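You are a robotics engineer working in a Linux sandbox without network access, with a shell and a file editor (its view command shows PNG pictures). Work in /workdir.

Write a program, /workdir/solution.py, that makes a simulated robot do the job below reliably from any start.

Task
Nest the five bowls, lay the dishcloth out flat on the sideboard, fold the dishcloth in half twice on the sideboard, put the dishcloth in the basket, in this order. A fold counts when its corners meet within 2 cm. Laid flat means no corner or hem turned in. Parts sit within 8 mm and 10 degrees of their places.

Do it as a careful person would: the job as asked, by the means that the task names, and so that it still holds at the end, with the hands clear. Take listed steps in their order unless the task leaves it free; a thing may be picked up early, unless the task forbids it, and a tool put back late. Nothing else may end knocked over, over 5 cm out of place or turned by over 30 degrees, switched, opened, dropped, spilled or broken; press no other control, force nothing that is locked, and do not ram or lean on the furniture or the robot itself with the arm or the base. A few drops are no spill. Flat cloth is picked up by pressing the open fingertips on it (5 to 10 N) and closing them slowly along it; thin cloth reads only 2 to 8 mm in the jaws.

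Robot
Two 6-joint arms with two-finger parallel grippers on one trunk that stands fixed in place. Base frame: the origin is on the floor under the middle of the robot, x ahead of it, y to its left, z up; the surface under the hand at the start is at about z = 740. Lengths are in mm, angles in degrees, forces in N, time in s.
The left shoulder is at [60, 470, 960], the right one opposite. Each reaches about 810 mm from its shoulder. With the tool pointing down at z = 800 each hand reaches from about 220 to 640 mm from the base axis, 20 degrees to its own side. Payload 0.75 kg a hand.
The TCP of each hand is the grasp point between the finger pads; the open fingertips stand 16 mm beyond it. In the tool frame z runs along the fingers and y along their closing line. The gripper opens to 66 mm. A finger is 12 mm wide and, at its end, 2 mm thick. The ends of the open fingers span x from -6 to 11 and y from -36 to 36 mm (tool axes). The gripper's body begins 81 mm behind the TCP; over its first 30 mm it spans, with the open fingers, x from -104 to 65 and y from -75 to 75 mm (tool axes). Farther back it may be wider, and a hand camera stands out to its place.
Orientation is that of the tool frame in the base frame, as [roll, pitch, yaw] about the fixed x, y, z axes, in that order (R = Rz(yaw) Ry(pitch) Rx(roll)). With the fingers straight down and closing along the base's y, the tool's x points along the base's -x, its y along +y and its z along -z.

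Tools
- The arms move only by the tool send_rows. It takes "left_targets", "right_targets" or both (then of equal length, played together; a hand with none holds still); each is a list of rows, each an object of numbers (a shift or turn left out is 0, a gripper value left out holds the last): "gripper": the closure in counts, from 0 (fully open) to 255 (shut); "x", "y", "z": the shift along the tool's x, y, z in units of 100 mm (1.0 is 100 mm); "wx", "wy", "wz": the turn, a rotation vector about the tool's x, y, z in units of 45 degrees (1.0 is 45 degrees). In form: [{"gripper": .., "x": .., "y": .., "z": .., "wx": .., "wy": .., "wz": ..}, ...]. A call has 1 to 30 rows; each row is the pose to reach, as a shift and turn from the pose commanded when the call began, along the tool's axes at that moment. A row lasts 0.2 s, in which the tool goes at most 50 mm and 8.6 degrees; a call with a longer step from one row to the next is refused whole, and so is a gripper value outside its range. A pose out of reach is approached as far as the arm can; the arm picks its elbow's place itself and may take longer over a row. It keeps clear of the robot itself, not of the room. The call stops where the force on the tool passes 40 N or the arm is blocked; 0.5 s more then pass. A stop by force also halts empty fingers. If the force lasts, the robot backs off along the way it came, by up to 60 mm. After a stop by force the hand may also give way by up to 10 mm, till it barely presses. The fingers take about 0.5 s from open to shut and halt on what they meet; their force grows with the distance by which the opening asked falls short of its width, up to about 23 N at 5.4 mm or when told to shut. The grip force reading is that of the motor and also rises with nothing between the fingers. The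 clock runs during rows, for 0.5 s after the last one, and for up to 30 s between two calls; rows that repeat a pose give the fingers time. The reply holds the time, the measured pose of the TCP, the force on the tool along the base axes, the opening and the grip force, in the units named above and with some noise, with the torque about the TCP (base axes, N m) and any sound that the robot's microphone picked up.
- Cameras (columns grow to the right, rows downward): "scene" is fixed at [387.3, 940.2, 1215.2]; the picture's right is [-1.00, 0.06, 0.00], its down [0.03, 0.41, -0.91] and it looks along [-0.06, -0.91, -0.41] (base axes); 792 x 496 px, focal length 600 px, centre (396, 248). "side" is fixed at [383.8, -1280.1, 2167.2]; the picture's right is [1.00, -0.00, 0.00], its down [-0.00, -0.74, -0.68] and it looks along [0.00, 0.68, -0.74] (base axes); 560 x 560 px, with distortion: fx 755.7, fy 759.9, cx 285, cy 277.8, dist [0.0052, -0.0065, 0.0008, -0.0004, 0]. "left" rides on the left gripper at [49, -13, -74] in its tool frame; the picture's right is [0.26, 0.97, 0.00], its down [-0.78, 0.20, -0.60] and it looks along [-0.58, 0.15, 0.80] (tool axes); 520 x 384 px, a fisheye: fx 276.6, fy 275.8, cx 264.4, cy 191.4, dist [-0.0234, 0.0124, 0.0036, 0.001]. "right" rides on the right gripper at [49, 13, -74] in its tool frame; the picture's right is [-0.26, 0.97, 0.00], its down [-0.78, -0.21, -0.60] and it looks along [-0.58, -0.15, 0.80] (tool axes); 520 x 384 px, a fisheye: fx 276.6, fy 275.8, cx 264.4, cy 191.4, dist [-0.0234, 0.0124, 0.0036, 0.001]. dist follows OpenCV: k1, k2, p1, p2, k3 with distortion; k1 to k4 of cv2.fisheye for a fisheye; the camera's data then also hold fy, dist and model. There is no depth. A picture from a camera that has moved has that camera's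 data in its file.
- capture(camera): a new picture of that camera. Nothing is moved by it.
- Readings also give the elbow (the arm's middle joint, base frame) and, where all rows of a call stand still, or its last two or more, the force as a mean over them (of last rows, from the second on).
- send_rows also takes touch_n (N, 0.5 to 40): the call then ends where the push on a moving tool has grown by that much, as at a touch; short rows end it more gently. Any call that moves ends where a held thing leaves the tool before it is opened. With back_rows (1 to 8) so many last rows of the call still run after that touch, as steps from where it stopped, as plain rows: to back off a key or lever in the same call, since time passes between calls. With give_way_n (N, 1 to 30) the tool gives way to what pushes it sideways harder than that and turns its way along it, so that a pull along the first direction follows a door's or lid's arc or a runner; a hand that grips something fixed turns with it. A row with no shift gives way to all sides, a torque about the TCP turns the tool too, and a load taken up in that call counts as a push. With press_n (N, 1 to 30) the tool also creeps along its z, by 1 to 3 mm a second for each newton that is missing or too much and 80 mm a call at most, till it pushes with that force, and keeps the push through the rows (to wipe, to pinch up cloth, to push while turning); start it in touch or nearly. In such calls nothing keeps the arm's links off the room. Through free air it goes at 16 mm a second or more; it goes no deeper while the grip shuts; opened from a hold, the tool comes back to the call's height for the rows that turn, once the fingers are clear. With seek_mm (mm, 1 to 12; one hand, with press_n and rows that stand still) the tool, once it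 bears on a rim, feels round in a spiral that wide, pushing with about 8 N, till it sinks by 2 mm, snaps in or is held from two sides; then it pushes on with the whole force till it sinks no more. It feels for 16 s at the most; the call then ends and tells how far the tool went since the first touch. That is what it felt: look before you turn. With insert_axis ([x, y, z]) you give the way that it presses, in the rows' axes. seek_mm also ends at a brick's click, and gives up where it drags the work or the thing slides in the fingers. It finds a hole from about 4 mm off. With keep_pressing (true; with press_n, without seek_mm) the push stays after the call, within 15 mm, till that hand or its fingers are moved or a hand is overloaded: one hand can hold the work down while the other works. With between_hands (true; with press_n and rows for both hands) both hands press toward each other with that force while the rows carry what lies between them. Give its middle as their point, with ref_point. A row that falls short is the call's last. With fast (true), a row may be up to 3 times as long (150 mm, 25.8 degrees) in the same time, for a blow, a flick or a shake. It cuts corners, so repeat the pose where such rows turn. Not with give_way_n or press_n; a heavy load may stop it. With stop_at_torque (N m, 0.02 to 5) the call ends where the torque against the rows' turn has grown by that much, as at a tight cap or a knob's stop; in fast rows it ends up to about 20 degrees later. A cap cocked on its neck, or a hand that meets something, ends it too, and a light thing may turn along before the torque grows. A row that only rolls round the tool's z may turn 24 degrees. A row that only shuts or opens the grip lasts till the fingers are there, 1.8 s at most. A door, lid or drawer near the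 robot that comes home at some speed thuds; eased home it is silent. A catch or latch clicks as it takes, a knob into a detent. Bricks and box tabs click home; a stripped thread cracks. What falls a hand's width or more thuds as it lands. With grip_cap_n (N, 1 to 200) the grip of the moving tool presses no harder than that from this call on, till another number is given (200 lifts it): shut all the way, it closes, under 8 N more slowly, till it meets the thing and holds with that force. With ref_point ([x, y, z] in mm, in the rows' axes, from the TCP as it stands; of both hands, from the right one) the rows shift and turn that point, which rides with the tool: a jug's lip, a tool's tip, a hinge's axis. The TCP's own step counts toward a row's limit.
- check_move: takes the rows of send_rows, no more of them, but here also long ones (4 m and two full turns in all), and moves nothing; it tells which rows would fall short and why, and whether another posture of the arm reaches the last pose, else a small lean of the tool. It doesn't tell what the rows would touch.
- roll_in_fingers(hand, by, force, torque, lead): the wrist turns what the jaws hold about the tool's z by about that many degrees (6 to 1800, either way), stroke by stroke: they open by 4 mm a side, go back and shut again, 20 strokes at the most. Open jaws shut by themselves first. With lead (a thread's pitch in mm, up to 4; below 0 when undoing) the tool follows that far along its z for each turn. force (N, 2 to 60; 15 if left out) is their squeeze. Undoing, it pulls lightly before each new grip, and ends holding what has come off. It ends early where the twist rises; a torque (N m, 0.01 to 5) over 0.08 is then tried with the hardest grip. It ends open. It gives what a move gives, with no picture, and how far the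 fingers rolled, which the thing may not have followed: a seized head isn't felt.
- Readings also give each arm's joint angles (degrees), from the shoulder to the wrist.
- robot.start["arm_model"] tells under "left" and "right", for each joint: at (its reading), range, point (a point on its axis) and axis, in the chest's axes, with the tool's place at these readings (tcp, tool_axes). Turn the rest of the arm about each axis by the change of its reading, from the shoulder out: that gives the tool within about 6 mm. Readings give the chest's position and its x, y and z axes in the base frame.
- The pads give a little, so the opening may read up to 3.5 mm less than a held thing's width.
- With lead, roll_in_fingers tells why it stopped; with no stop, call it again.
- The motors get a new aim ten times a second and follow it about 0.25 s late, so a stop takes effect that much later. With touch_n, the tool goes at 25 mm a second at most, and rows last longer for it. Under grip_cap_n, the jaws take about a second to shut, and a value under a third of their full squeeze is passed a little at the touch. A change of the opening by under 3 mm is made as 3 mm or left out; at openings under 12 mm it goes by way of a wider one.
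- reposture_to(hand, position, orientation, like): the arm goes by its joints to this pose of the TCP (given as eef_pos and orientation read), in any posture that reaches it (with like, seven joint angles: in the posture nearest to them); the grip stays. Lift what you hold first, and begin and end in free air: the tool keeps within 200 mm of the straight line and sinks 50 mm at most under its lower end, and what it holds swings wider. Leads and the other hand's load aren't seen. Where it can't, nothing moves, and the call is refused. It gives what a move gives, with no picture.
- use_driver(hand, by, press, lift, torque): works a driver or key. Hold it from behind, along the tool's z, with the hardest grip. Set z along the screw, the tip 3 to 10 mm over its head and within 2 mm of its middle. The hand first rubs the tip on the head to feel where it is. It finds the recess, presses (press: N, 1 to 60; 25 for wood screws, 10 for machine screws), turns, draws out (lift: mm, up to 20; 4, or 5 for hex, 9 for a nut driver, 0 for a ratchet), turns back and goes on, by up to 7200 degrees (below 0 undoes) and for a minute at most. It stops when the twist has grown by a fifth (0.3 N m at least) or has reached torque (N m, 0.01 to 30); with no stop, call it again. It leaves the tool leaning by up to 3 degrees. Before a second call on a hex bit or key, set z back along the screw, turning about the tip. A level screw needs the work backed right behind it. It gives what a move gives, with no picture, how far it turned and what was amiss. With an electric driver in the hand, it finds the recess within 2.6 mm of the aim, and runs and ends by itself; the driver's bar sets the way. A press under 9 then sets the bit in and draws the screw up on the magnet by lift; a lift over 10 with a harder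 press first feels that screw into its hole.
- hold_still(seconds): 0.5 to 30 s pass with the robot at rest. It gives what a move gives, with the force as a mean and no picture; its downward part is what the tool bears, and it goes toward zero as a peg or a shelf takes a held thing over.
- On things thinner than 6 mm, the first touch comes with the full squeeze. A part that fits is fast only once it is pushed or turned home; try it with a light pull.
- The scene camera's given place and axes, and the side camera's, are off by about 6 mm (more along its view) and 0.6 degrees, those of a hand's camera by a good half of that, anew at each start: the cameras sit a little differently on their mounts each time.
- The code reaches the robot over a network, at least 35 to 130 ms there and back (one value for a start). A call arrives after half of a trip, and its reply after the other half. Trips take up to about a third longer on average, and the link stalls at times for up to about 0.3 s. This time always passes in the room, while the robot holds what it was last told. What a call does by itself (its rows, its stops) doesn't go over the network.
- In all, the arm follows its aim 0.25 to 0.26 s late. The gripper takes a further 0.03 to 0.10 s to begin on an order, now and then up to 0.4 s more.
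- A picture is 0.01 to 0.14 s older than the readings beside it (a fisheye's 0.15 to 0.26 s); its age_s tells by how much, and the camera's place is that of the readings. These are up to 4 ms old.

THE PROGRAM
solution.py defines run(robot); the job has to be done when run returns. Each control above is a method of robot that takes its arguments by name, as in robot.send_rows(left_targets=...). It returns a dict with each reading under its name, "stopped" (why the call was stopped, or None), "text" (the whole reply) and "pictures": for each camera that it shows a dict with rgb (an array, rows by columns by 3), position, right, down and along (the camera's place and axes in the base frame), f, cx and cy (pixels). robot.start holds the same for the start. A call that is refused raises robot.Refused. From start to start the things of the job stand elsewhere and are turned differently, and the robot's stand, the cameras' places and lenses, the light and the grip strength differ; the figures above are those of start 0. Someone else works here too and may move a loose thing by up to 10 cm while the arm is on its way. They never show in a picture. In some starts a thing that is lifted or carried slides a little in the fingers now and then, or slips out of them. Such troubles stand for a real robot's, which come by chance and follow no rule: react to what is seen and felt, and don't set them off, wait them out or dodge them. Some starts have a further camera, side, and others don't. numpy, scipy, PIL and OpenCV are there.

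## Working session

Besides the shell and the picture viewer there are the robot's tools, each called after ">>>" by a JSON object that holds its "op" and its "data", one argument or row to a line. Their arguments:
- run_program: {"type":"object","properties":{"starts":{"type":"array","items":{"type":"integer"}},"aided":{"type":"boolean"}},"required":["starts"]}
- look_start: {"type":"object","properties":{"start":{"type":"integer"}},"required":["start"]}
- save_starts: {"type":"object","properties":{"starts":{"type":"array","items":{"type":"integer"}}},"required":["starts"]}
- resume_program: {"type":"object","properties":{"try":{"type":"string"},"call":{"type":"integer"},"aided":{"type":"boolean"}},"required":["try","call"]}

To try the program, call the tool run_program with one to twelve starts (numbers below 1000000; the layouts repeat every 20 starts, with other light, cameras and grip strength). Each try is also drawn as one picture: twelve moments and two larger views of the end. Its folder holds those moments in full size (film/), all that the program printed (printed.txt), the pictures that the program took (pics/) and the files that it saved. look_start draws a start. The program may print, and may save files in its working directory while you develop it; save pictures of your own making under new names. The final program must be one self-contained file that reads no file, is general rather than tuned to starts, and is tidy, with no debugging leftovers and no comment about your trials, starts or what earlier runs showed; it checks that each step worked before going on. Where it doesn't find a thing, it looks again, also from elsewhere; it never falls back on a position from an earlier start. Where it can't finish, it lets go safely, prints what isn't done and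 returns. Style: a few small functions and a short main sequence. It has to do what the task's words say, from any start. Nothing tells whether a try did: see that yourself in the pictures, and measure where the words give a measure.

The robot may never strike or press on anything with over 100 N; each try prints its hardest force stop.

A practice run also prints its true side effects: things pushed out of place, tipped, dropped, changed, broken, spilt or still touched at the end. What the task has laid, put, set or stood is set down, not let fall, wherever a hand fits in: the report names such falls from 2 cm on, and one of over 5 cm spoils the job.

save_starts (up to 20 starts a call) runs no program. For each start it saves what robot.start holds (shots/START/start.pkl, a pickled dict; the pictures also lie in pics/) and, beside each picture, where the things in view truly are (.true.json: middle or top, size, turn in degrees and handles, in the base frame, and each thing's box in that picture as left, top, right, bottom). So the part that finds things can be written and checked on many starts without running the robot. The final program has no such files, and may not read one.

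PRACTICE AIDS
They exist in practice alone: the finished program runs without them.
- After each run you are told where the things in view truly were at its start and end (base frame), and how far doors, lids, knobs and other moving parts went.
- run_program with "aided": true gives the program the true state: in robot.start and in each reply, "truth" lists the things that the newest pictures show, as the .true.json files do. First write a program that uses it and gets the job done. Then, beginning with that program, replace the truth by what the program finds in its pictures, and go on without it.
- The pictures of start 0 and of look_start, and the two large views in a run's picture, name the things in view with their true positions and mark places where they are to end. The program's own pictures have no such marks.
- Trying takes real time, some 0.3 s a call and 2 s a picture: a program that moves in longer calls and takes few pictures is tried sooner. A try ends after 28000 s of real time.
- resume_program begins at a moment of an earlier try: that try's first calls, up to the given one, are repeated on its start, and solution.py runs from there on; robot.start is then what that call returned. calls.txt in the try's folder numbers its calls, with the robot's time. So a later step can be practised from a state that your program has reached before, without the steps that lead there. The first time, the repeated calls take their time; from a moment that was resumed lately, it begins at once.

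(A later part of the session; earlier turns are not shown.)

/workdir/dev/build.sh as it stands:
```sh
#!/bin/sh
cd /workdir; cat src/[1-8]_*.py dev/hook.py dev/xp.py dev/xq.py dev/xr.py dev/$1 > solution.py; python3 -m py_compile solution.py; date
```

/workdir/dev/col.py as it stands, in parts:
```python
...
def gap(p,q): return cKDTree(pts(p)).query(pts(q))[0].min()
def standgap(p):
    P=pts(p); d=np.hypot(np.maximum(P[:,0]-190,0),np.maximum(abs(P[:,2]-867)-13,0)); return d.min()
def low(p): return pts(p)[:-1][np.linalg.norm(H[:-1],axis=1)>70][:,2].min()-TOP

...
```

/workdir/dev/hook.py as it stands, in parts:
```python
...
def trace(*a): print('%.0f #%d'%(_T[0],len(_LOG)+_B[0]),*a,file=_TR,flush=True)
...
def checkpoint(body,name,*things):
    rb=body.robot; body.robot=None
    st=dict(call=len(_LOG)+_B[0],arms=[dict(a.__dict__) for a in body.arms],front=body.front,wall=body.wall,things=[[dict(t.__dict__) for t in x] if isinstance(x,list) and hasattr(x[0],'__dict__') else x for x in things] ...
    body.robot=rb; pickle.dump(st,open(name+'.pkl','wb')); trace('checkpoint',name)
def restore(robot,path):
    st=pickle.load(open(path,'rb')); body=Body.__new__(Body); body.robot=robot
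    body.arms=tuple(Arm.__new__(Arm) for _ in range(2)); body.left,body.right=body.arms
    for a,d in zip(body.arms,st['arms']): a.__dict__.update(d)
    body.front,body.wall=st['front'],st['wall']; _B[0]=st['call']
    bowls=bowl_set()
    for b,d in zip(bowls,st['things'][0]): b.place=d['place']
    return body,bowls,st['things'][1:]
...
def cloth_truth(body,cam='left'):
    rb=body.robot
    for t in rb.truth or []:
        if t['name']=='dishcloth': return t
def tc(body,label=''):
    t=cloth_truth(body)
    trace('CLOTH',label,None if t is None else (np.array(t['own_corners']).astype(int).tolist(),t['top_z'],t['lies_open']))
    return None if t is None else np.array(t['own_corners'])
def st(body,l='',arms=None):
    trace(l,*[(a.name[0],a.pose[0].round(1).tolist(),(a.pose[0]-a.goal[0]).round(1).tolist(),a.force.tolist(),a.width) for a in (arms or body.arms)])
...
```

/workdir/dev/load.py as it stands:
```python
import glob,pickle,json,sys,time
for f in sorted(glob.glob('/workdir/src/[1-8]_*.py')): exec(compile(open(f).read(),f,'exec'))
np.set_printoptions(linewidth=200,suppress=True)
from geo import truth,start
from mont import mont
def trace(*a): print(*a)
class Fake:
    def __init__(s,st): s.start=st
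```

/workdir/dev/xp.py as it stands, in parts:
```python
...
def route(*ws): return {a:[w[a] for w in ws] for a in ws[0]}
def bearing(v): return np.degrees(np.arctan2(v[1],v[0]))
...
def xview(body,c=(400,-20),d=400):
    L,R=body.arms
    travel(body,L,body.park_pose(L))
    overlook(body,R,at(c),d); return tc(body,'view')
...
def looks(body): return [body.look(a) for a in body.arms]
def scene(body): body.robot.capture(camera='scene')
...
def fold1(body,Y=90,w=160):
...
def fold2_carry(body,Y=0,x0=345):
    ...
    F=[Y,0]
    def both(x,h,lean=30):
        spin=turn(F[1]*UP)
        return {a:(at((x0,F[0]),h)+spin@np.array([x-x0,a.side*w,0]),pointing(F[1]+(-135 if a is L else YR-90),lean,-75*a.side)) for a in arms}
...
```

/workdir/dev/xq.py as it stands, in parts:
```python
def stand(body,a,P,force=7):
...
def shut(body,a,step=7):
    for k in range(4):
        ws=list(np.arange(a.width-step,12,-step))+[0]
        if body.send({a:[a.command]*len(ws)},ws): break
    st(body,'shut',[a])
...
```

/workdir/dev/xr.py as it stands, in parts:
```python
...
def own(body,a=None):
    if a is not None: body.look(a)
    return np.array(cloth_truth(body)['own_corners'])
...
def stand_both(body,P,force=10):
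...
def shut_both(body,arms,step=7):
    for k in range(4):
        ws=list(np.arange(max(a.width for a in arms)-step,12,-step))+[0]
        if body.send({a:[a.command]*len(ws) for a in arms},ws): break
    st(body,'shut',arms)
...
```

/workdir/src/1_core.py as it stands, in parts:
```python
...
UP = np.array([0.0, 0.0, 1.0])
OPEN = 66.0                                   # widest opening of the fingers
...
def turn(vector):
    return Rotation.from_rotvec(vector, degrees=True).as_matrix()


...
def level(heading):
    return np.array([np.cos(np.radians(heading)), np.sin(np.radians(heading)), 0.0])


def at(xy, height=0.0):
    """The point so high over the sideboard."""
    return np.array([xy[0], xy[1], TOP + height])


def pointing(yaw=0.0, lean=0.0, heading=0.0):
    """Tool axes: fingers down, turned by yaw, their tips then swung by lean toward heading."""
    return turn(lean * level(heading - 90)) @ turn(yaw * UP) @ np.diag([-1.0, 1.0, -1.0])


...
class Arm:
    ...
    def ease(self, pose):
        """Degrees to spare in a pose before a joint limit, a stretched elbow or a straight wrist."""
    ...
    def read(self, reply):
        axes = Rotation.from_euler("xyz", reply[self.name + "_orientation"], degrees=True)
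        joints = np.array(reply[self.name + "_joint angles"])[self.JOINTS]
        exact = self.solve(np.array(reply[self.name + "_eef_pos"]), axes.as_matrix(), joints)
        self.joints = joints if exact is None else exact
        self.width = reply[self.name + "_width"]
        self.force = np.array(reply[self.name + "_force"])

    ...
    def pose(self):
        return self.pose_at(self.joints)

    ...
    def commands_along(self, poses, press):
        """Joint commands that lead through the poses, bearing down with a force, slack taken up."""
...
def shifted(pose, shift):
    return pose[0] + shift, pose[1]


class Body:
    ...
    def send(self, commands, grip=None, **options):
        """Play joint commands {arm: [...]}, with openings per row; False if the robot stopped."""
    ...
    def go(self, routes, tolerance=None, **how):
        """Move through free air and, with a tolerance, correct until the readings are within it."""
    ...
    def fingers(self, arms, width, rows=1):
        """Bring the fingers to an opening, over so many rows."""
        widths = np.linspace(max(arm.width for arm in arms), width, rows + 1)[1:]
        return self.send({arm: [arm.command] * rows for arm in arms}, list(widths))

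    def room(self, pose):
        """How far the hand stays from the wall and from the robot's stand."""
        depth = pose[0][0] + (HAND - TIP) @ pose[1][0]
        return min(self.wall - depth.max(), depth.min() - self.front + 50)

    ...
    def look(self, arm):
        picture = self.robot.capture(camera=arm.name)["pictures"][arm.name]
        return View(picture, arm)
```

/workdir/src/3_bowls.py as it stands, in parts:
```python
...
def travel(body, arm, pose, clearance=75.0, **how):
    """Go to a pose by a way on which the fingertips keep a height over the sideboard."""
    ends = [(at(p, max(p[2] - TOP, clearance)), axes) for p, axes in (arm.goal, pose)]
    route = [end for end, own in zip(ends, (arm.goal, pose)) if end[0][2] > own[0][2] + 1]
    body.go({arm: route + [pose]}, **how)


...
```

View /workdir/start0/pics/000_side.png

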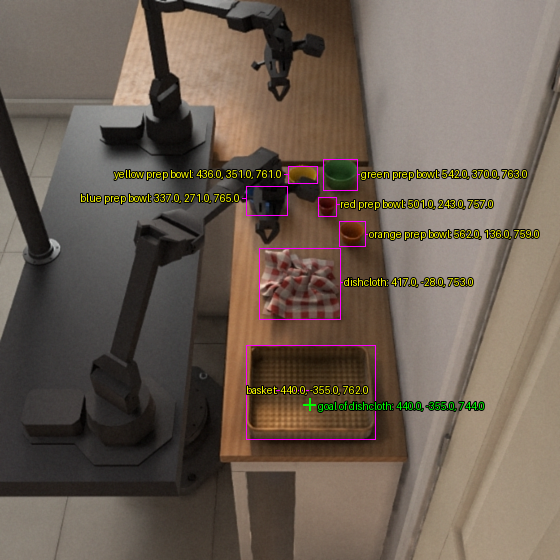

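View /workdir/start0/pics/000_scene.png

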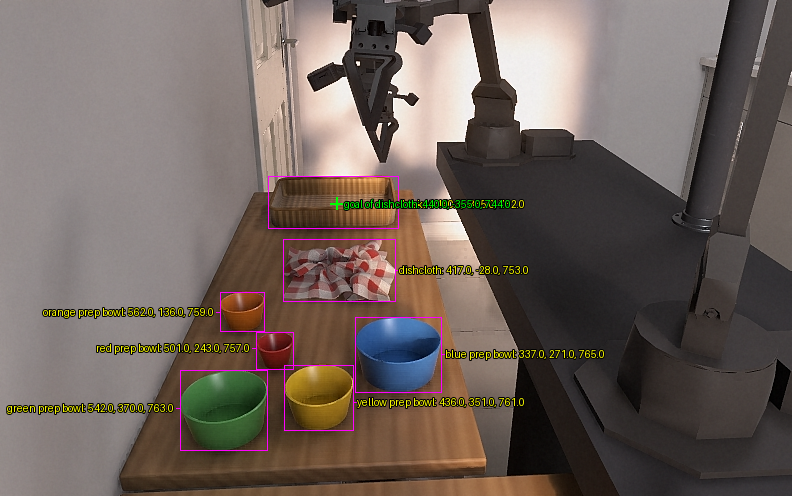

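```bash
cd /workdir
cat >> dev/xr.py <<'E'
def gaps(T): return [(T[j]-T[i]).round().tolist() for i,j in ((0,3),(1,2))]
def fold1f(body,Y=75,X=295):
    L,R=arms=body.arms
    T=own(body,R); P={}
    for a,i,j in ((R,1,2),(L,0,3)):
        b=bearing(T[j]-T[i]); yaw=b-90*a.side
        P[a]=at((T[i]+T[j])/2,2.8)+level(yaw)*19,pointing(yaw,8,yaw)
        travel(body,a,shifted(P[a],40*UP),clearance=60,width=41)
    stand_both(body,P); shut_both(body,arms); trace(gaps(tc(body,'shut'))); looks(body)
    w=np.linalg.norm(P[L][0]-P[R][0])/2-1; c=(P[L][0]+P[R][0])/2
    def both(x,h,y=Y,lean=5,roll=0): return {a:(at((x,y+a.side*w),h),turn([0,roll,0])@pointing(-90*a.side,lean,-90*a.side)) for a in arms}
    body.go(route(both(c[0],150,c[1])),speed=70,rest=3); trace(gaps(tc(body,'lifted')))
    body.go(route(both(X+165,145)),speed=70,rest=6); trace(gaps(tc(body,'hang'))); scene(body); looks(body)
    body.go(route(both(X+160,130),both(X+125,110)),speed=60,rest=2); trace(gaps(tc(body,'base'))); scene(body)
    body.go(route(both(X+70,70)),speed=60,rest=0); trace(gaps(tc(body,'mid')))
    body.go(route(both(X+20,25,roll=10),both(X,12,roll=20)),speed=60,rest=2); trace(gaps(tc(body,'low'))); st(body); looks(body); scene(body)
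    body.fingers(arms,24)
    body.go({a:[shifted(a.goal,np.array([-10,0,55]))] for a in arms},speed=60,rest=2); body.fingers(arms,OPEN); looks(body); scene(body)
    trace(gaps(tc(body,'released')))
E
cat > dev/m20.py <<'E'
def main(robot):
    body,BOWLS,_=restore(robot,'/workdir/runs/036_start18/flat.pkl')
    fold1f(body)
    xview(body,(370,50),400); trace(cloth_truth(body)['corners'])
    checkpoint(body,'fold1',BOWLS)
E
sh dev/build.sh m20.py; cat dev/mont.py dev/col.py dev/c3.py
```

```text
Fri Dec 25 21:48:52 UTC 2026
import sys,cv2,numpy as np,os
def mont(ims,out,cols=3,w=520):
    L=[]
    for im,name in ims:
        im=cv2.resize(im,(w,int(im.shape[0]*w/im.shape[1])),interpolation=cv2.INTER_AREA if im.shape[1]>w else cv2.INTER_CUBIC)
        cv2.putText(im,name,(8,20),0,0.55,(0,255,255),2); L.append(im)
    h=max(i.shape[0] for i in L)
    L=[np.vstack([i,np.zeros((h-i.shape[0],w,3),np.uint8)]) for i in L]
    while len(L)%cols: L.append(L[0]*0)
    cv2.imwrite(out,np.vstack([np.hstack(L[i:i+cols]) for i in range(0,len(L),cols)]),[cv2.IMWRITE_JPEG_QUALITY,92])
if __name__=='__main__':
    out,cols,w=sys.argv[1],int(sys.argv[2]),int(sys.argv[3])
    mont([(cv2.imread(f),os.path.basename(f)[:-4]) for f in sys.argv[4:]],out,cols,w)
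from load import *
import pickle, itertools
from scipy.spatial import cKDTree
def restore_arms(path='/workdir/runs/020_start18/moved.pkl'):
    st=pickle.load(open(path,'rb')); arms=[Arm.__new__(Arm) for _ in range(2)]
    for a,d in zip(arms,st['arms']): a.__dict__.update(d); a.offset=a.offset*0
    return arms
def box(x,y,z,s=12):
    g=[np.linspace(a,b,max(2,int(abs(b-a)/s)+1)) for a,b in (x,y,z)]
    P=np.array(list(itertools.product(*g))); on=sum(((P[:,i]==g[i][0])|(P[:,i]==g[i][-1])) for i in range(3))>0
    return P[on]
def handpts(w=4):
    P=[box((-37,37),(-75,75),(-65,-105)),box((-106,-37),(-24,24),(-92,-140)),box((37,67),(-28,28),(-60,-100))]
    P.append(np.array([(40*np.cos(t),40*np.sin(t),z) for t in np.arange(0,6.28,.35) for z in range(-105,-230,-12)]))
    for z in range(16,-60,-8):
        k=(16-z)/70; P.append(box((-2-15*k,10+20*k),(-w/2-2-28*k,w/2+2+28*k),(z,z-.1)))
    return np.vstack(P)-TIP
H=handpts()
def pts(pose,w=None): return pose[0]+(H if w is None else handpts(w)-0)@pose[1].T
def gap(p,q): return cKDTree(pts(p)).query(pts(q))[0].min()
def standgap(p):
    P=pts(p); d=np.hypot(np.maximum(P[:,0]-190,0),np.maximum(abs(P[:,2]-867)-13,0)); return d.min()
def low(p): return pts(p)[:-1][np.linalg.norm(H[:-1],axis=1)>70][:,2].min()-TOP

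body=Body.__new__(Body); body.arms=tuple(restore_arms()); body.left,body.right=body.arms; body.front,body.wall=250.7,642.6
from col import *
L,R=body.arms
for Y in (30,):
  for x,y,h,yaw,lean,hd in [(486,136,0,-135,15,45),(450,130,290,-135,20,-20),(280,155,250,-135,15,0),(280,155,250,-135,0,0),(545,160,10,-135,25,0),(545,165,0,-135,15,45),(525,165,0,-135,15,45),(500,160,260,-135,25,0),(290,160,135,-135,10,0),(290,160,135,-120,20,0),(480,160,10,-120,15,30)]:
    print(Y,x,y,h,[(round(a.ease(P)),round(body.room(P)),round(standgap(P)),round(low(P))) for a in (L,R) for P in [(at((x,Y+a.side*y),h),pointing(yaw*a.side,lean,hd*a.side))]])
```

>>> {"op": "resume_program", "data": {
  "try": "036_start18",
  "call": 199,
  "aided": true
}}

```text
start 18: the program ran to its end; ended at 341 s after 35 calls; force stops 0; side effects: none; picture: runs/038_start18/film.png
truly, at the start (base frame, mm): blue prep bowl middle [361.0, 168.0, 765.0], turned -100.0 degrees; green prep bowl middle [542.0, 362.0, 763.0], turned -95.0 degrees; yellow prep bowl middle [396.0, 384.0, 761.0], turned -90.0 degrees; orange prep bowl middle [585.0, 124.0, 759.0], turned -90.0 degrees; red prep bowl middle [557.0, 233.0, 757.0], turned -62.0 degrees; dishcloth middle [417.0, -27.0, 753.0], its own corners [[337.0, 77.0, 741.0], [332.0, -116.0, 741.0], [520.0, -131.0, 751.0], [513.0, 61.0, 741.0]], 40% lying open; sideboard top [448.0, -30.0, 740.0], turned 90.0 degrees; cloth basket top [440.0, -355.0, 744.0], turned -90.0 degrees; basket middle [440.0, -355.0, 762.0], turned -90.0 degrees
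truly, at the end (base frame, mm): blue prep bowl middle [361.0, 317.0, 765.0], turned -99.0 degrees; green prep bowl middle [361.0, 319.0, 767.0], turned -89.0 degrees; yellow prep bowl middle [359.0, 320.0, 769.0], turned -88.0 degrees; orange prep bowl middle [357.0, 318.0, 771.0], turned -164.0 degrees; red prep bowl middle [358.0, 317.0, 773.0], turned -56.0 degrees; dishcloth middle [350.0, 72.0, 743.0], its own corners [[410.0, 259.0, 741.0], [407.0, -102.0, 741.0], [410.0, -110.0, 743.0], [416.0, 249.0, 743.0]], 53% lying open; sideboard top [448.0, -30.0, 740.0], turned 90.0 degrees; cloth basket top [440.0, -357.0, 744.0], turned -90.0 degrees; basket middle [440.0, -357.0, 762.0], turned -90.0 degrees
```

```bash
cd /workdir && cat runs/038_start18/trace.txt | cut -c1-260; rm -f v/a.jpg; python3 dev/mont.py v/a.jpg 3 520 $(ls runs/038_start18/pics/*scene.png | tail -4) $(ls runs/038_start18/pics/*left.png | tail -1) $(ls runs/038_start18/pics/*right.png | tail -1)
```

```text
306 #210 stand 1 [([-0.9, -1.1, 1.6], [-3.3, -3.2, 19.8], np.float64(0.23)), ([0.1, 1.0, 0.4], [6.5, -3.5, 11.7], np.float64(0.02))]
313 #211 shut ('l', [417.1, 162.8, 743.6], [-1.7, 0.8, -1.7], [5.2, -3.2, 10.8], 2.8) ('r', [422.5, -159.2, 744.2], [1.0, -0.7, -1.1], [0.6, -0.5, 16.4], 2.4)
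313 #211 CLOTH shut ([[302, 184, 743], [305, -177, 741], [543, -179, 741], [534, 180, 741]], 758.0, 0.88)
313 #211 [[232.0, -4.0, -2.0], [238.0, -2.0, 0.0]]
317 #214 CLOTH lifted ([[407, 186, 767], [412, -174, 764], [423, -182, 766], [422, 176, 766]], 902.0, 0.11)
317 #214 [[15.0, -10.0, -1.0], [11.0, -8.0, 2.0]]
320 #215 CLOTH hang ([[449, 258, 763], [457, -102, 762], [465, -111, 764], [465, 247, 762]], 900.0, 0.12)
320 #215 [[16.0, -11.0, -1.0], [8.0, -9.0, 2.0]]
323 #219 CLOTH base ([[442, 260, 741], [449, -101, 741], [454, -108, 742], [455, 249, 741]], 865.0, 0.21)
323 #219 [[13.0, -11.0, 0.0], [5.0, -7.0, 1.0]]
325 #221 CLOTH mid ([[442, 260, 741], [448, -100, 741], [451, -108, 742], [453, 249, 741]], 826.0, 0.38)
325 #221 [[11.0, -11.0, 0.0], [3.0, -8.0, 1.0]]
327 #222 CLOTH low ([[409, 259, 741], [407, -102, 741], [409, -110, 743], [415, 249, 743]], 771.0, 0.5)
327 #222 [[6.0, -10.0, 2.0], [2.0, -8.0, 2.0]]
327 #222  ('l', [295.7, 233.4, 754.7], [0.7, -0.9, 2.7], [-5.9, 4.3, 2.7], 2.8) ('r', [297.9, -80.4, 757.7], [2.9, 3.8, 5.7], [-4.8, -5.9, 4.4], 2.3)
333 #231 CLOTH released ([[410, 259, 741], [407, -102, 741], [410, -110, 743], [416, 249, 743]], 759.0, 0.53)
333 #231 [[6.0, -10.0, 2.0], [3.0, -8.0, 2.0]]
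341 #234 CLOTH view ([[410, 259, 741], [407, -102, 741], [410, -110, 743], [416, 249, 743]], 759.0, 0.53)
341 #234 [[281.0, 247.0, 755.0], [275.0, -102.0, 755.0], [410.0, -110.0, 743.0], [410.0, 259.0, 741.0]]
341 #234 checkpoint fold1
```

View /workdir/v/a.jpg

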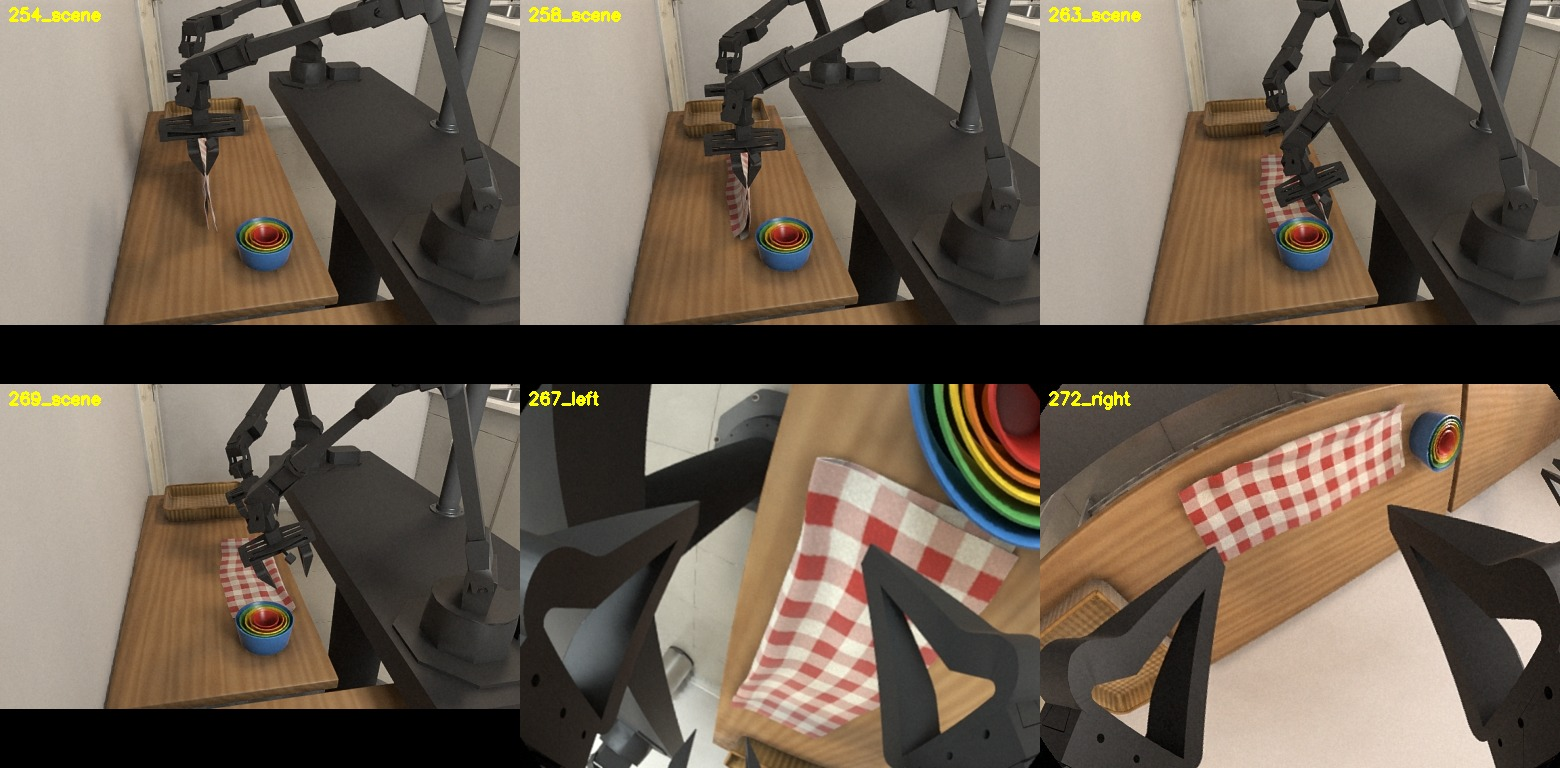

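```bash
cd /workdir
cat > dev/c4.py <<'E'
from col import *
L,R=body.arms
def rep(l,P,Q): print(l,'gap',round(gap(P,Q)),[(round(a.ease(p)),round(body.room(p)),round(standgap(p)),round(low(p))) for a,p in ((L,P),(R,Q))])
for yl in (90,-90):
  for yr in (135,-45):
    print('==',yl,yr)
    P=at((285,-83)),pointing(yl,18,-90)
    for lean,hd in ((30,135),(40,180),(45,160)):
        rep(('pick',lean,hd),P,(at((392,-90),15),pointing(yr,lean,hd)))
    for x,h in ((345,360),(560,170),(345,15)):
      for ln in (25,30):
        rep(('end',x,h,ln),(at((x,55),h),pointing(yl-90,ln,-80)),(at((x,-55),h),pointing(yr-90,ln,80)))
E
cd dev && python3 c4.py
```

```text
== 90 135
('pick', 30, 135) gap 28 [(15, 9, 20, 55), (19, 120, 153, 49)]
('pick', 40, 180) gap 39 [(15, 9, 20, 55), (-90, 64, 192, 28)]
('pick', 45, 160) gap 52 [(15, 9, 20, 55), (0, 60, 193, 20)]
('end', 345, 360, 25) gap 35 [(37, 74, 264, 400), (36, 58, 264, 400)]
('end', 345, 360, 30) gap 53 [(43, 73, 263, 390), (43, 57, 264, 392)]
('end', 560, 170, 25) gap 35 [(-8, -19, 313, 210), (-9, -3, 307, 210)]
('end', 560, 170, 30) gap 53 [(9, -18, 310, 200), (8, -1, 306, 202)]
('end', 345, 15, 25) gap 35 [(12, 74, 83, 55), (12, 58, 69, 55)]
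('end', 345, 15, 30) gap 53 [(8, 73, 81, 45), (8, 57, 67, 47)]
== 90 -45
('pick', 30, 135) gap 12 [(15, 9, 20, 55), (18, 111, 158, 54)]
('pick', 40, 180) gap 32 [(15, 9, 20, 55), (-90, 60, 195, 25)]
('pick', 45, 160) gap 38 [(15, 9, 20, 55), (-1, 57, 196, 14)]
('end', 345, 360, 25) gap 39 [(37, 74, 264, 400), (-13, 40, 265, 401)]
('end', 345, 360, 30) gap 56 [(43, 73, 263, 390), (-11, 38, 264, 392)]
('end', 560, 170, 25) gap 39 [(-8, -19, 313, 210), (2, 12, 285, 211)]
('end', 560, 170, 30) gap 56 [(9, -18, 310, 200), (9, 13, 281, 202)]
('end', 345, 15, 25) gap 39 [(12, 74, 83, 55), (11, 40, 50, 56)]
('end', 345, 15, 30) gap 56 [(8, 73, 81, 45), (7, 38, 49, 47)]
== -90 135
('pick', 30, 135) gap 25 [(14, 9, 20, 53), (19, 120, 153, 49)]
('pick', 40, 180) gap 34 [(14, 9, 20, 53), (-90, 64, 192, 28)]
('pick', 45, 160) gap 49 [(14, 9, 20, 53), (0, 60, 193, 20)]
('end', 345, 360, 25) gap 34 [(-59, 23, 264, 399), (36, 58, 264, 400)]
('end', 345, 360, 30) gap 52 [(-56, 21, 264, 390), (43, 57, 264, 392)]
('end', 560, 170, 25) gap 34 [(-41, 25, 276, 209), (-9, -3, 307, 210)]
('end', 560, 170, 30) gap 52 [(-36, 26, 272, 200), (8, -1, 306, 202)]
('end', 345, 15, 25) gap 34 [(-31, 23, 35, 54), (12, 58, 69, 55)]
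('end', 345, 15, 30) gap 52 [(-12, 21, 32, 45), (8, 57, 67, 47)]
== -90 -45
('pick', 30, 135) gap 10 [(14, 9, 20, 53), (18, 111, 158, 54)]
('pick', 40, 180) gap 32 [(14, 9, 20, 53), (-90, 60, 195, 25)]
('pick', 45, 160) gap 37 [(14, 9, 20, 53), (-1, 57, 196, 14)]
('end', 345, 360, 25) gap 39 [(-59, 23, 264, 399), (-13, 40, 265, 401)]
('end', 345, 360, 30) gap 56 [(-56, 21, 264, 390), (-11, 38, 264, 392)]
('end', 560, 170, 25) gap 39 [(-41, 25, 276, 209), (2, 12, 285, 211)]
('end', 560, 170, 30) gap 56 [(-36, 26, 272, 200), (9, 13, 281, 202)]
('end', 345, 15, 25) gap 39 [(-31, 23, 35, 54), (11, 40, 50, 56)]
('end', 345, 15, 30) gap 56 [(-12, 21, 32, 45), (7, 38, 49, 47)]
```

```bash
cd /workdir && cat >> dev/xr.py <<'E'
def spread4(T): return round(max(np.linalg.norm(p-q) for p in T for q in T),1)
def sweep_shut(body,a,toward,press=0,step=6):
    """close with the finger on the side `toward` standing still"""
    w0=a.width; ws=list(np.arange(w0-step,12,-step))+[4,0,0]; g=a.goal
    poses=[shifted(g,toward*(w0-max(w,6))/2) for w in ws]
    cmds,a.aim,a.lead=a.commands_along(poses,press)
    ok=body.send({a:cmds},ws)
    if not ok: body.fingers([a],0)
    st(body,'swept',[a])
def take_end(body):
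    L,R=arms=body.arms
    T=own(body,R); C=np.array(cloth_truth(body)['corners']); E=C[np.argmin(C[:,0]+C[:,1])]
    travel(body,L,(at((330,200),150),pointing(60)))
    tip=(T[1]+T[2])/2
    P=at(tip,5.5*np.sin(np.radians(15)))-level(-45)*22,pointing(135,15,135)
    travel(body,R,shifted(P,50*UP),clearance=60,width=OPEN); body.look(R)
    stand(body,R,P); shut(body,R); body.look(R); T=tc(body,'beak'); trace((T[[1,2]]-R.pose[0]).round())
    body.go({R:[shifted(P,6*UP),(at(P[0],10),pointing(135,33,150))]},speed=40,rest=2); body.look(R); tc(body,'leant')
    C=np.array(cloth_truth(body)['corners']); E=C[np.argmin(C[:,0]+C[:,1])]; trace('E',E)
    Q=at((E[0]+7,E[1]+19),4+5.5*np.sin(np.radians(18))),pointing(90,18,-90)
    travel(body,L,shifted(Q,45*UP),clearance=60,width=36); body.look(L)
    body.go({L:[shifted(Q,14*UP)]},speed=80,tolerance=1.2); body.go({L:[shifted(Q,2*UP)]},speed=40,rest=0); body.go({L:[Q]},press=4); st(body,'on',[L]); body.look(L)
    sweep_shut(body,L,level(0),press=3); body.look(L); tc(body,'pinched'); scene(body)
def zlay2(body,x0=305,Y=0):
    L,R=arms=body.arms
    c0=(L.goal[0]+R.goal[0])/2; a0=bearing(R.goal[0]-L.goal[0]); w=np.linalg.norm((R.goal[0]-L.goal[0])[:2])/2; trace('w',w,a0)
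    def pair(c,h,ang,f=1,lean=27):
        d=w*level(ang)[:2]
        return {L:(at(c-d,h),pointing(90+ang,18+(lean-18)*f,-90+10*f)),R:(at(c+d,h),pointing(135+ang,33+(lean-33)*f,150-70*f))}
    def turned(f,h): return pair(c0[:2]+f*(np.array([x0+10,Y])-c0[:2]),h,a0+f*(-90-a0),f)
    up=lambda h,dy: {a:shifted(p,np.array([0,dy,0.])) for a,p in turned(0,h).items()}
    body.go(route(up(50,5),up(200,40),turned(0.2,330),turned(0.6,368),turned(1,368)),speed=90,rest=8); T=tc(body,'hang'); st(body,'hang'); scene(body); looks(body)
    F=np.zeros(2)
    def both(x,h,lean=27): return pair(np.array([x,Y])+F,h,-90,1,lean)
    body.go(route(both(x0,352),both(x0+35,325),both(x0+75,285)),speed=70); tc(body,'touch'); scene(body); looks(body)
    body.go(route(both(x0+190,172,30)),speed=70,rest=2); T=tc(body,'apex'); looks(body); scene(body); st(body)
    def aim(T):
        goal=(T[0]+T[3])/2+level(45)*15; F[:]+=(goal-both(x0,0)[R][0])[:2]; trace('off',F.round(1))
    way=lambda: [both(x0+105,125),both(x0+50,80),both(x0+16,42),both(x0,14,25)]
    aim(T); body.go(route(*way()[:3]),speed=60); T=tc(body,'low'); scene(body); looks(body)
    aim(T); body.go(route(way()[3]),speed=40,tolerance=1.5); T=tc(body,'laid'); trace(spread4(T),(T-R.pose[0]).round().tolist()); st(body,'laid'); looks(body)
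    body.fingers(arms,26)
    body.go({a:[shifted(a.goal,np.array([0,a.side*20,70]))] for a in arms},speed=60); body.fingers(arms,OPEN); T=tc(body,'released'); trace(spread4(T)); scene(body); looks(body)
E
cat > dev/m21.py <<'E'
def main(robot):
    body,BOWLS,_=restore(robot,'/workdir/runs/038_start18/fold1.pkl')
    take_end(body)
    checkpoint(body,'taken',BOWLS)
    zlay2(body)
    xview(body,(390,0),260); trace(cloth_truth(body)['corners'])
    checkpoint(body,'fold2',BOWLS)
E
sh dev/build.sh m21.py
```

```text
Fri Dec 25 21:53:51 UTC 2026
```

>>> {"op": "resume_program", "data": {
  "try": "038_start18",
  "call": 234,
  "aided": true
}}

```text
start 18: the program ran to its end; ended at 362 s after 13 calls; force stops 1, the hardest at 40 N; side effects: dish cloth is still touched; picture: runs/039_start18/film.png
truly, at the start (base frame, mm): blue prep bowl middle [361.0, 168.0, 765.0], turned -100.0 degrees; green prep bowl middle [542.0, 362.0, 763.0], turned -95.0 degrees; yellow prep bowl middle [396.0, 384.0, 761.0], turned -90.0 degrees; orange prep bowl middle [585.0, 124.0, 759.0], turned -90.0 degrees; red prep bowl middle [557.0, 233.0, 757.0], turned -62.0 degrees; dishcloth middle [417.0, -27.0, 753.0], its own corners [[337.0, 77.0, 741.0], [332.0, -116.0, 741.0], [520.0, -131.0, 751.0], [513.0, 61.0, 741.0]], 40% lying open; sideboard top [448.0, -30.0, 740.0], turned 90.0 degrees; cloth basket top [440.0, -355.0, 744.0], turned -90.0 degrees; basket middle [440.0, -355.0, 762.0], turned -90.0 degrees
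truly, at the end (base frame, mm): blue prep bowl middle [361.0, 317.0, 765.0], turned -99.0 degrees; green prep bowl middle [361.0, 319.0, 767.0], turned -89.0 degrees; yellow prep bowl middle [359.0, 320.0, 769.0], turned -88.0 degrees; orange prep bowl middle [357.0, 318.0, 771.0], turned -164.0 degrees; red prep bowl middle [358.0, 317.0, 773.0], turned -56.0 degrees; dishcloth middle [354.0, 50.0, 746.0], its own corners [[423.0, 230.0, 741.0], [408.0, -113.0, 741.0], [415.0, -118.0, 741.0], [430.0, 217.0, 743.0]], 47% lying open; sideboard top [448.0, -30.0, 740.0], turned 90.0 degrees; cloth basket top [440.0, -357.0, 744.0], turned -90.0 degrees; basket middle [440.0, -357.0, 762.0], turned -90.0 degrees
^^^^^^^^^^^^^^^^^^^^^^^^
  File "solution.py", line 606, in travel
    body.go({arm: route + [pose]}, **how)
    ~~~~~~~^^^^^^^^^^^^^^^^^^^^^^^^^^^^^^
  File "solution.py", line 243, in go
    raise Unfinished("an arm met something on its way")
<run_path>.Unfinished: an arm met something on its way
```

```bash
cd /workdir && cat runs/039_start18/trace.txt | cut -c1-260; rm -f v/a.jpg; python3 dev/mont.py v/a.jpg 4 440 $(ls runs/039_start18/pics/*.png | head -9 | tail -7) $(ls runs/039_start18/pics/*scene.png | tail -6) $(ls runs/039_start18/pics/*left.png | tail -1) $(ls runs/039_start18/pics/*right.png | tail -2)
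```

```text
353 #242 stand r 0 [-0.5 -0.5  2.2] [ 0.7 -1.4 15.8] roll 0.0 M [-0.05  0.09  0.01]
356 #243 shut ('r', [392.6, -90.2, 743.8], [-0.3, 0.2, 1.3], [-3.9, -4.6, 16.7], 3.4)
356 #244 CLOTH beak ([[423, 235, 741], [403, -106, 743], [410, -110, 741], [429, 223, 743]], 760.0, 0.49)
356 #244 [[ 10. -16.  -1.]
 [ 17. -20.  -3.]]
359 #246 CLOTH leant ([[423, 235, 741], [401, -105, 741], [408, -110, 741], [429, 223, 743]], 772.0, 0.49)
359 #246 E [ 302. -118.  759.]
362 #247 !! send_rows stopped in row 11 (left hand): the force on the tool passed its limit at 40 N (the readings are from after the stop) (hand on the other arm); the commanded pose is now the measured one
362 #247 Traceback (most recent call last):
  File "solution.py", line 808, in run
    try: main(Tap(robot))
         ~~~~^^^^^^^^^^^^
  File "solution.py", line 1303, in main
    take_end(body)
    ~~~~~~~~^^^^^^
  File "solution.py", line 1278, in take_end
    travel(body,L,shifted(Q,45*UP),clearance=60,width=36); body.look(L)
    ~~~~~~^^^^^^^^^^^^^^^^^^^^^^^^^^^^^^^^^^^^^^^^^^^^^^^
  File "solution.py", line 606, in travel
    body.go({arm: route + [pose]}, **how)
    ~~~~~~~^^^^^^^^^^^^^^^^^^^^^^^^^^^^^^
  File "solution.py", line 243, in go
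    raise Unfinished("an arm met something on its way")
<run_path>.Unfinished: an arm met something on its way
ls: cannot access 'runs/039_start18/pics/*scene.png': No such file or directory
ls: cannot access 'runs/039_start18/pics/*left.png': No such file or directory
```

View /workdir/v/a.jpg

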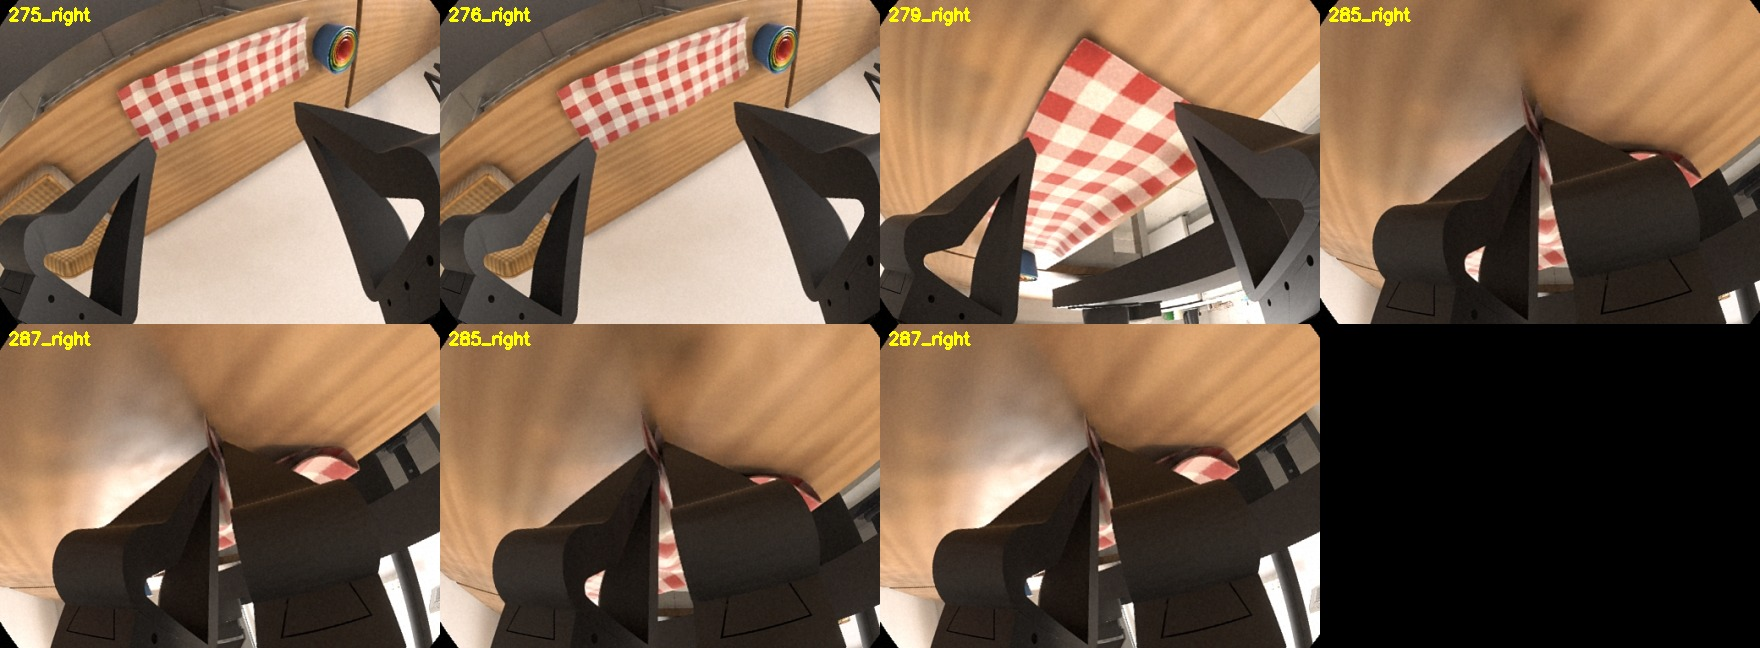

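```bash
cd /workdir && cat > dev/c4.py <<'E'
from col import *
L,R=body.arms
def rep(l,P,Q): print(l,'gap',round(gap(P,Q)),round(gap(shifted(P,-45*P[1][:,2]),Q)),[(round(a.ease(p)),round(body.room(p)),round(standgap(p)),round(low(p))) for a,p in ((L,P),(R,Q))])
for ll in (18,30,38):
    P=at((309,-95),5),pointing(90,ll,-90)
    for lean,hd in ((33,150),(45,135),(45,150),(50,140)):
        rep(('pick',ll,lean,hd),P,(at((392,-90),15),pointing(135,lean,hd)))
for x,h in ((305,360),(495,170),(305,15)):
      for ln in (27,32):
        rep(('end',x,h,ln),(at((x,45),h),pointing(0,ln,-80)),(at((x,-45),h),pointing(45,ln,80)))
E
cd dev && python3 c4.py
```

```text
('pick', 18, 33, 150) gap 10 3 [(11, 33, 44, 60), (13, 96, 167, 41)]
('pick', 18, 45, 135) gap 27 15 [(11, 33, 44, 60), (13, 91, 170, 24)]
('pick', 18, 45, 150) gap 28 12 [(11, 33, 44, 60), (6, 70, 185, 20)]
('pick', 18, 50, 140) gap 35 27 [(11, 33, 44, 60), (9, 75, 181, 14)]
('pick', 30, 33, 150) gap 24 6 [(16, 33, 44, 44), (13, 96, 167, 41)]
('pick', 30, 45, 135) gap 40 38 [(16, 33, 44, 44), (13, 91, 170, 24)]
('pick', 30, 45, 150) gap 39 32 [(16, 33, 44, 44), (6, 70, 185, 20)]
('pick', 30, 50, 140) gap 47 49 [(16, 33, 44, 44), (9, 75, 181, 14)]
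('pick', 38, 33, 150) gap 31 19 [(12, 33, 44, 23), (13, 96, 167, 41)]
('pick', 38, 45, 135) gap 49 55 [(12, 33, 44, 23), (13, 91, 170, 24)]
('pick', 38, 45, 150) gap 47 47 [(12, 33, 44, 23), (6, 70, 185, 20)]
('pick', 38, 50, 140) gap 55 63 [(12, 33, 44, 23), (9, 75, 181, 14)]
('end', 305, 360, 27) gap 22 50 [(44, 34, 243, 396), (44, 18, 244, 397)]
('end', 305, 360, 32) gap 40 72 [(50, 32, 243, 386), (50, 16, 243, 388)]
('end', 495, 170, 27) gap 22 50 [(27, 47, 249, 206), (27, 63, 247, 207)]
('end', 495, 170, 32) gap 40 72 [(29, 48, 247, 196), (29, 65, 245, 198)]
('end', 305, 15, 27) gap 22 50 [(6, 34, 42, 51), (6, 18, 28, 52)]
('end', 305, 15, 32) gap 40 72 [(3, 32, 40, 41), (3, 16, 27, 43)]
```

```bash
cd /workdir && python3 - <<'E'
s=open('dev/xr.py').read()
s=s.replace("(at(P[0],10),pointing(135,33,150))]","(at(P[0]+level(-45)*6,14),pointing(135,45,135))]")
s=s.replace("""4+5.5*np.sin(np.radians(18))),pointing(90,18,-90)
    travel(body,L,shifted(Q,45*UP),clearance=60,width=36); body.look(L)""","""4+5.5*np.sin(np.radians(30))),pointing(90,30,-90)
    travel(body,L,shifted(Q,-50*Q[1][:,2]),clearance=40,width=36); body.look(L)""")
s=s.replace("def zlay2(body,x0=305,Y=0)","def zlay2(body,x0=320,Y=0)").replace("f=1,lean=27):","f=1,lean=30):").replace("18+(lean-18)*f","30+(lean-30)*f").replace("33+(lean-33)*f,150-70*f","45+(lean-45)*f,135-55*f").replace("def both(x,h,lean=27)","def both(x,h,lean=30)").replace("both(x0,14,25)","both(x0,14)")
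open('dev/xr.py','w').write(s)
E
sh dev/build.sh m21.py
```

```text
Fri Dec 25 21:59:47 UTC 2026
```

>>> {"op": "resume_program", "data": {
  "try": "038_start18",
  "call": 234,
  "aided": true
}}

```text
start 18: the program ran to its end; ended at 411 s after 59 calls; force stops 1, the hardest at 40 N; side effects: none; picture: runs/040_start18/film.png
truly, at the start (base frame, mm): blue prep bowl middle [361.0, 168.0, 765.0], turned -100.0 degrees; green prep bowl middle [542.0, 362.0, 763.0], turned -95.0 degrees; yellow prep bowl middle [396.0, 384.0, 761.0], turned -90.0 degrees; orange prep bowl middle [585.0, 124.0, 759.0], turned -90.0 degrees; red prep bowl middle [557.0, 233.0, 757.0], turned -62.0 degrees; dishcloth middle [417.0, -27.0, 753.0], its own corners [[337.0, 77.0, 741.0], [332.0, -116.0, 741.0], [520.0, -131.0, 751.0], [513.0, 61.0, 741.0]], 40% lying open; sideboard top [448.0, -30.0, 740.0], turned 90.0 degrees; cloth basket top [440.0, -355.0, 744.0], turned -90.0 degrees; basket middle [440.0, -355.0, 762.0], turned -90.0 degrees
truly, at the end (base frame, mm): blue prep bowl middle [361.0, 317.0, 765.0], turned -99.0 degrees; green prep bowl middle [361.0, 319.0, 767.0], turned -89.0 degrees; yellow prep bowl middle [359.0, 320.0, 769.0], turned -88.0 degrees; orange prep bowl middle [357.0, 318.0, 771.0], turned -164.0 degrees; red prep bowl middle [358.0, 317.0, 773.0], turned -56.0 degrees; dishcloth middle [464.0, 47.0, 757.0], its own corners [[336.0, 51.0, 743.0], [461.0, 52.0, 761.0], [385.0, -25.0, 741.0], [400.0, -36.0, 741.0]], 28% lying open; sideboard top [448.0, -30.0, 740.0], turned 90.0 degrees; cloth basket top [440.0, -357.0, 744.0], turned -90.0 degrees; basket middle [440.0, -357.0, 762.0], turned -90.0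 degrees
```

```bash
cd /workdir && r=runs/040_start18; cat $r/trace.txt | cut -c1-260; rm -f v/a.jpg; python3 dev/mont.py v/a.jpg 4 440 $(ls $r/pics/*left.png | head -3) $(ls $r/pics/*scene.png | tail -6) $(ls $r/pics/*left.png | tail -1) $(ls $r/pics/*right.png | tail -2)
```

```text
353 #242 stand r 0 [-0.2  0.1  2.1] [ 2.3 -2.  18.4] roll -0.07 M [-0.82  0.12  0.08]
355 #243 !! send_rows stopped in row 3 (right hand): the force on the tool passed its limit at 40 N (the readings are from after the stop); the commanded pose is now the measured one
358 #244 shut ('r', [392.5, -90.6, 743.8], [-0.1, -0.4, 0.3], [-4.4, -1.9, 0.8], 2.8)
358 #245 CLOTH beak ([[420, 244, 741], [401, -101, 741], [407, -109, 741], [431, 226, 744]], 759.0, 0.48)
358 #245 [[  8. -10.  -3.]
 [ 14. -18.  -3.]]
360 #247 CLOTH leant ([[418, 240, 741], [408, -99, 757], [413, -106, 751], [431, 219, 742]], 790.0, 0.49)
360 #247 E [ 304. -123.  747.]
372 #257 on ('l', [311.8, -103.8, 748.4], [0.8, 0.2, 1.6], [-4.0, 8.7, 8.2], 35.8)
374 #259 swept ('l', [324.3, -105.1, 749.1], [-1.6, -1.1, 2.3], [-6.4, 9.1, 8.0], 9.2)
374 #260 CLOTH pinched ([[412, 236, 741], [410, -99, 755], [414, -106, 750], [426, 215, 742]], 789.0, 0.46)
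374 #261 checkpoint taken
374 #261 w 35.945766960875595 7.43739915860465
383 #263 CLOTH hang ([[331, 41, 790], [315, -17, 1071], [309, -54, 1114], [326, -50, 832]], 1136.0, 0.1)
383 #263 hang ('l', [329.2, 38.0, 1111.9], [-0.8, 2.1, 3.9], [6.0, -8.4, 4.3], 2.8) ('r', [325.0, -35.2, 1119.0], [-5.0, 0.7, 11.0], [-1.3, -2.8, -3.0], 2.8)
387 #267 CLOTH touch ([[381, 39, 741], [375, -3, 979], [375, -55, 1031], [399, -52, 748]], 1053.0, 0.11)
391 #271 CLOTH apex ([[377, 41, 741], [488, -10, 871], [492, -53, 919], [404, -46, 741]], 941.0, 0.24)
391 #274  ('l', [510.4, 36.3, 914.1], [0.4, 0.4, 2.1], [-11.4, 6.8, -2.1], 2.8) ('r', [509.4, -33.7, 925.9], [-0.6, 2.3, 13.9], [-9.7, -7.0, -1.9], 2.8)
391 #274 off [81.1 44.1]
395 #275 CLOTH low ([[374, 23, 741], [470, 48, 773], [400, -8, 781], [410, -49, 741]], 815.0, 0.27)
395 #278 off [82.6 33.6]
400 #282 CLOTH laid ([[339, 37, 741], [464, 45, 758], [385, -20, 748], [408, -45, 741]], 797.0, 0.28)
400 #282 126.4 [[-65.0, 39.0, -13.0], [60.0, 47.0, 4.0], [-19.0, -18.0, -6.0], [4.0, -43.0, -13.0]]
400 #282 laid ('l', [403.0, 69.4, 753.8], [0.4, -0.1, -0.2], [-4.7, 2.5, 2.9], 2.8) ('r', [403.6, -2.4, 753.5], [1.0, 0.0, -0.5], [-4.8, -5.7, 1.5], 2.8)
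405 #287 CLOTH released ([[336, 51, 743], [461, 52, 761], [385, -25, 741], [400, -36, 741]], 796.0, 0.28)
405 #287 126.3
411 #293 CLOTH view ([[336, 51, 743], [461, 52, 761], [385, -25, 741], [400, -36, 741]], 796.0, 0.28)
411 #293 [[336.0, 51.0, 743.0], [385.0, -25.0, 741.0], [541.0, -48.0, 745.0], [523.0, 109.0, 757.0]]
411 #293 checkpoint fold2
```

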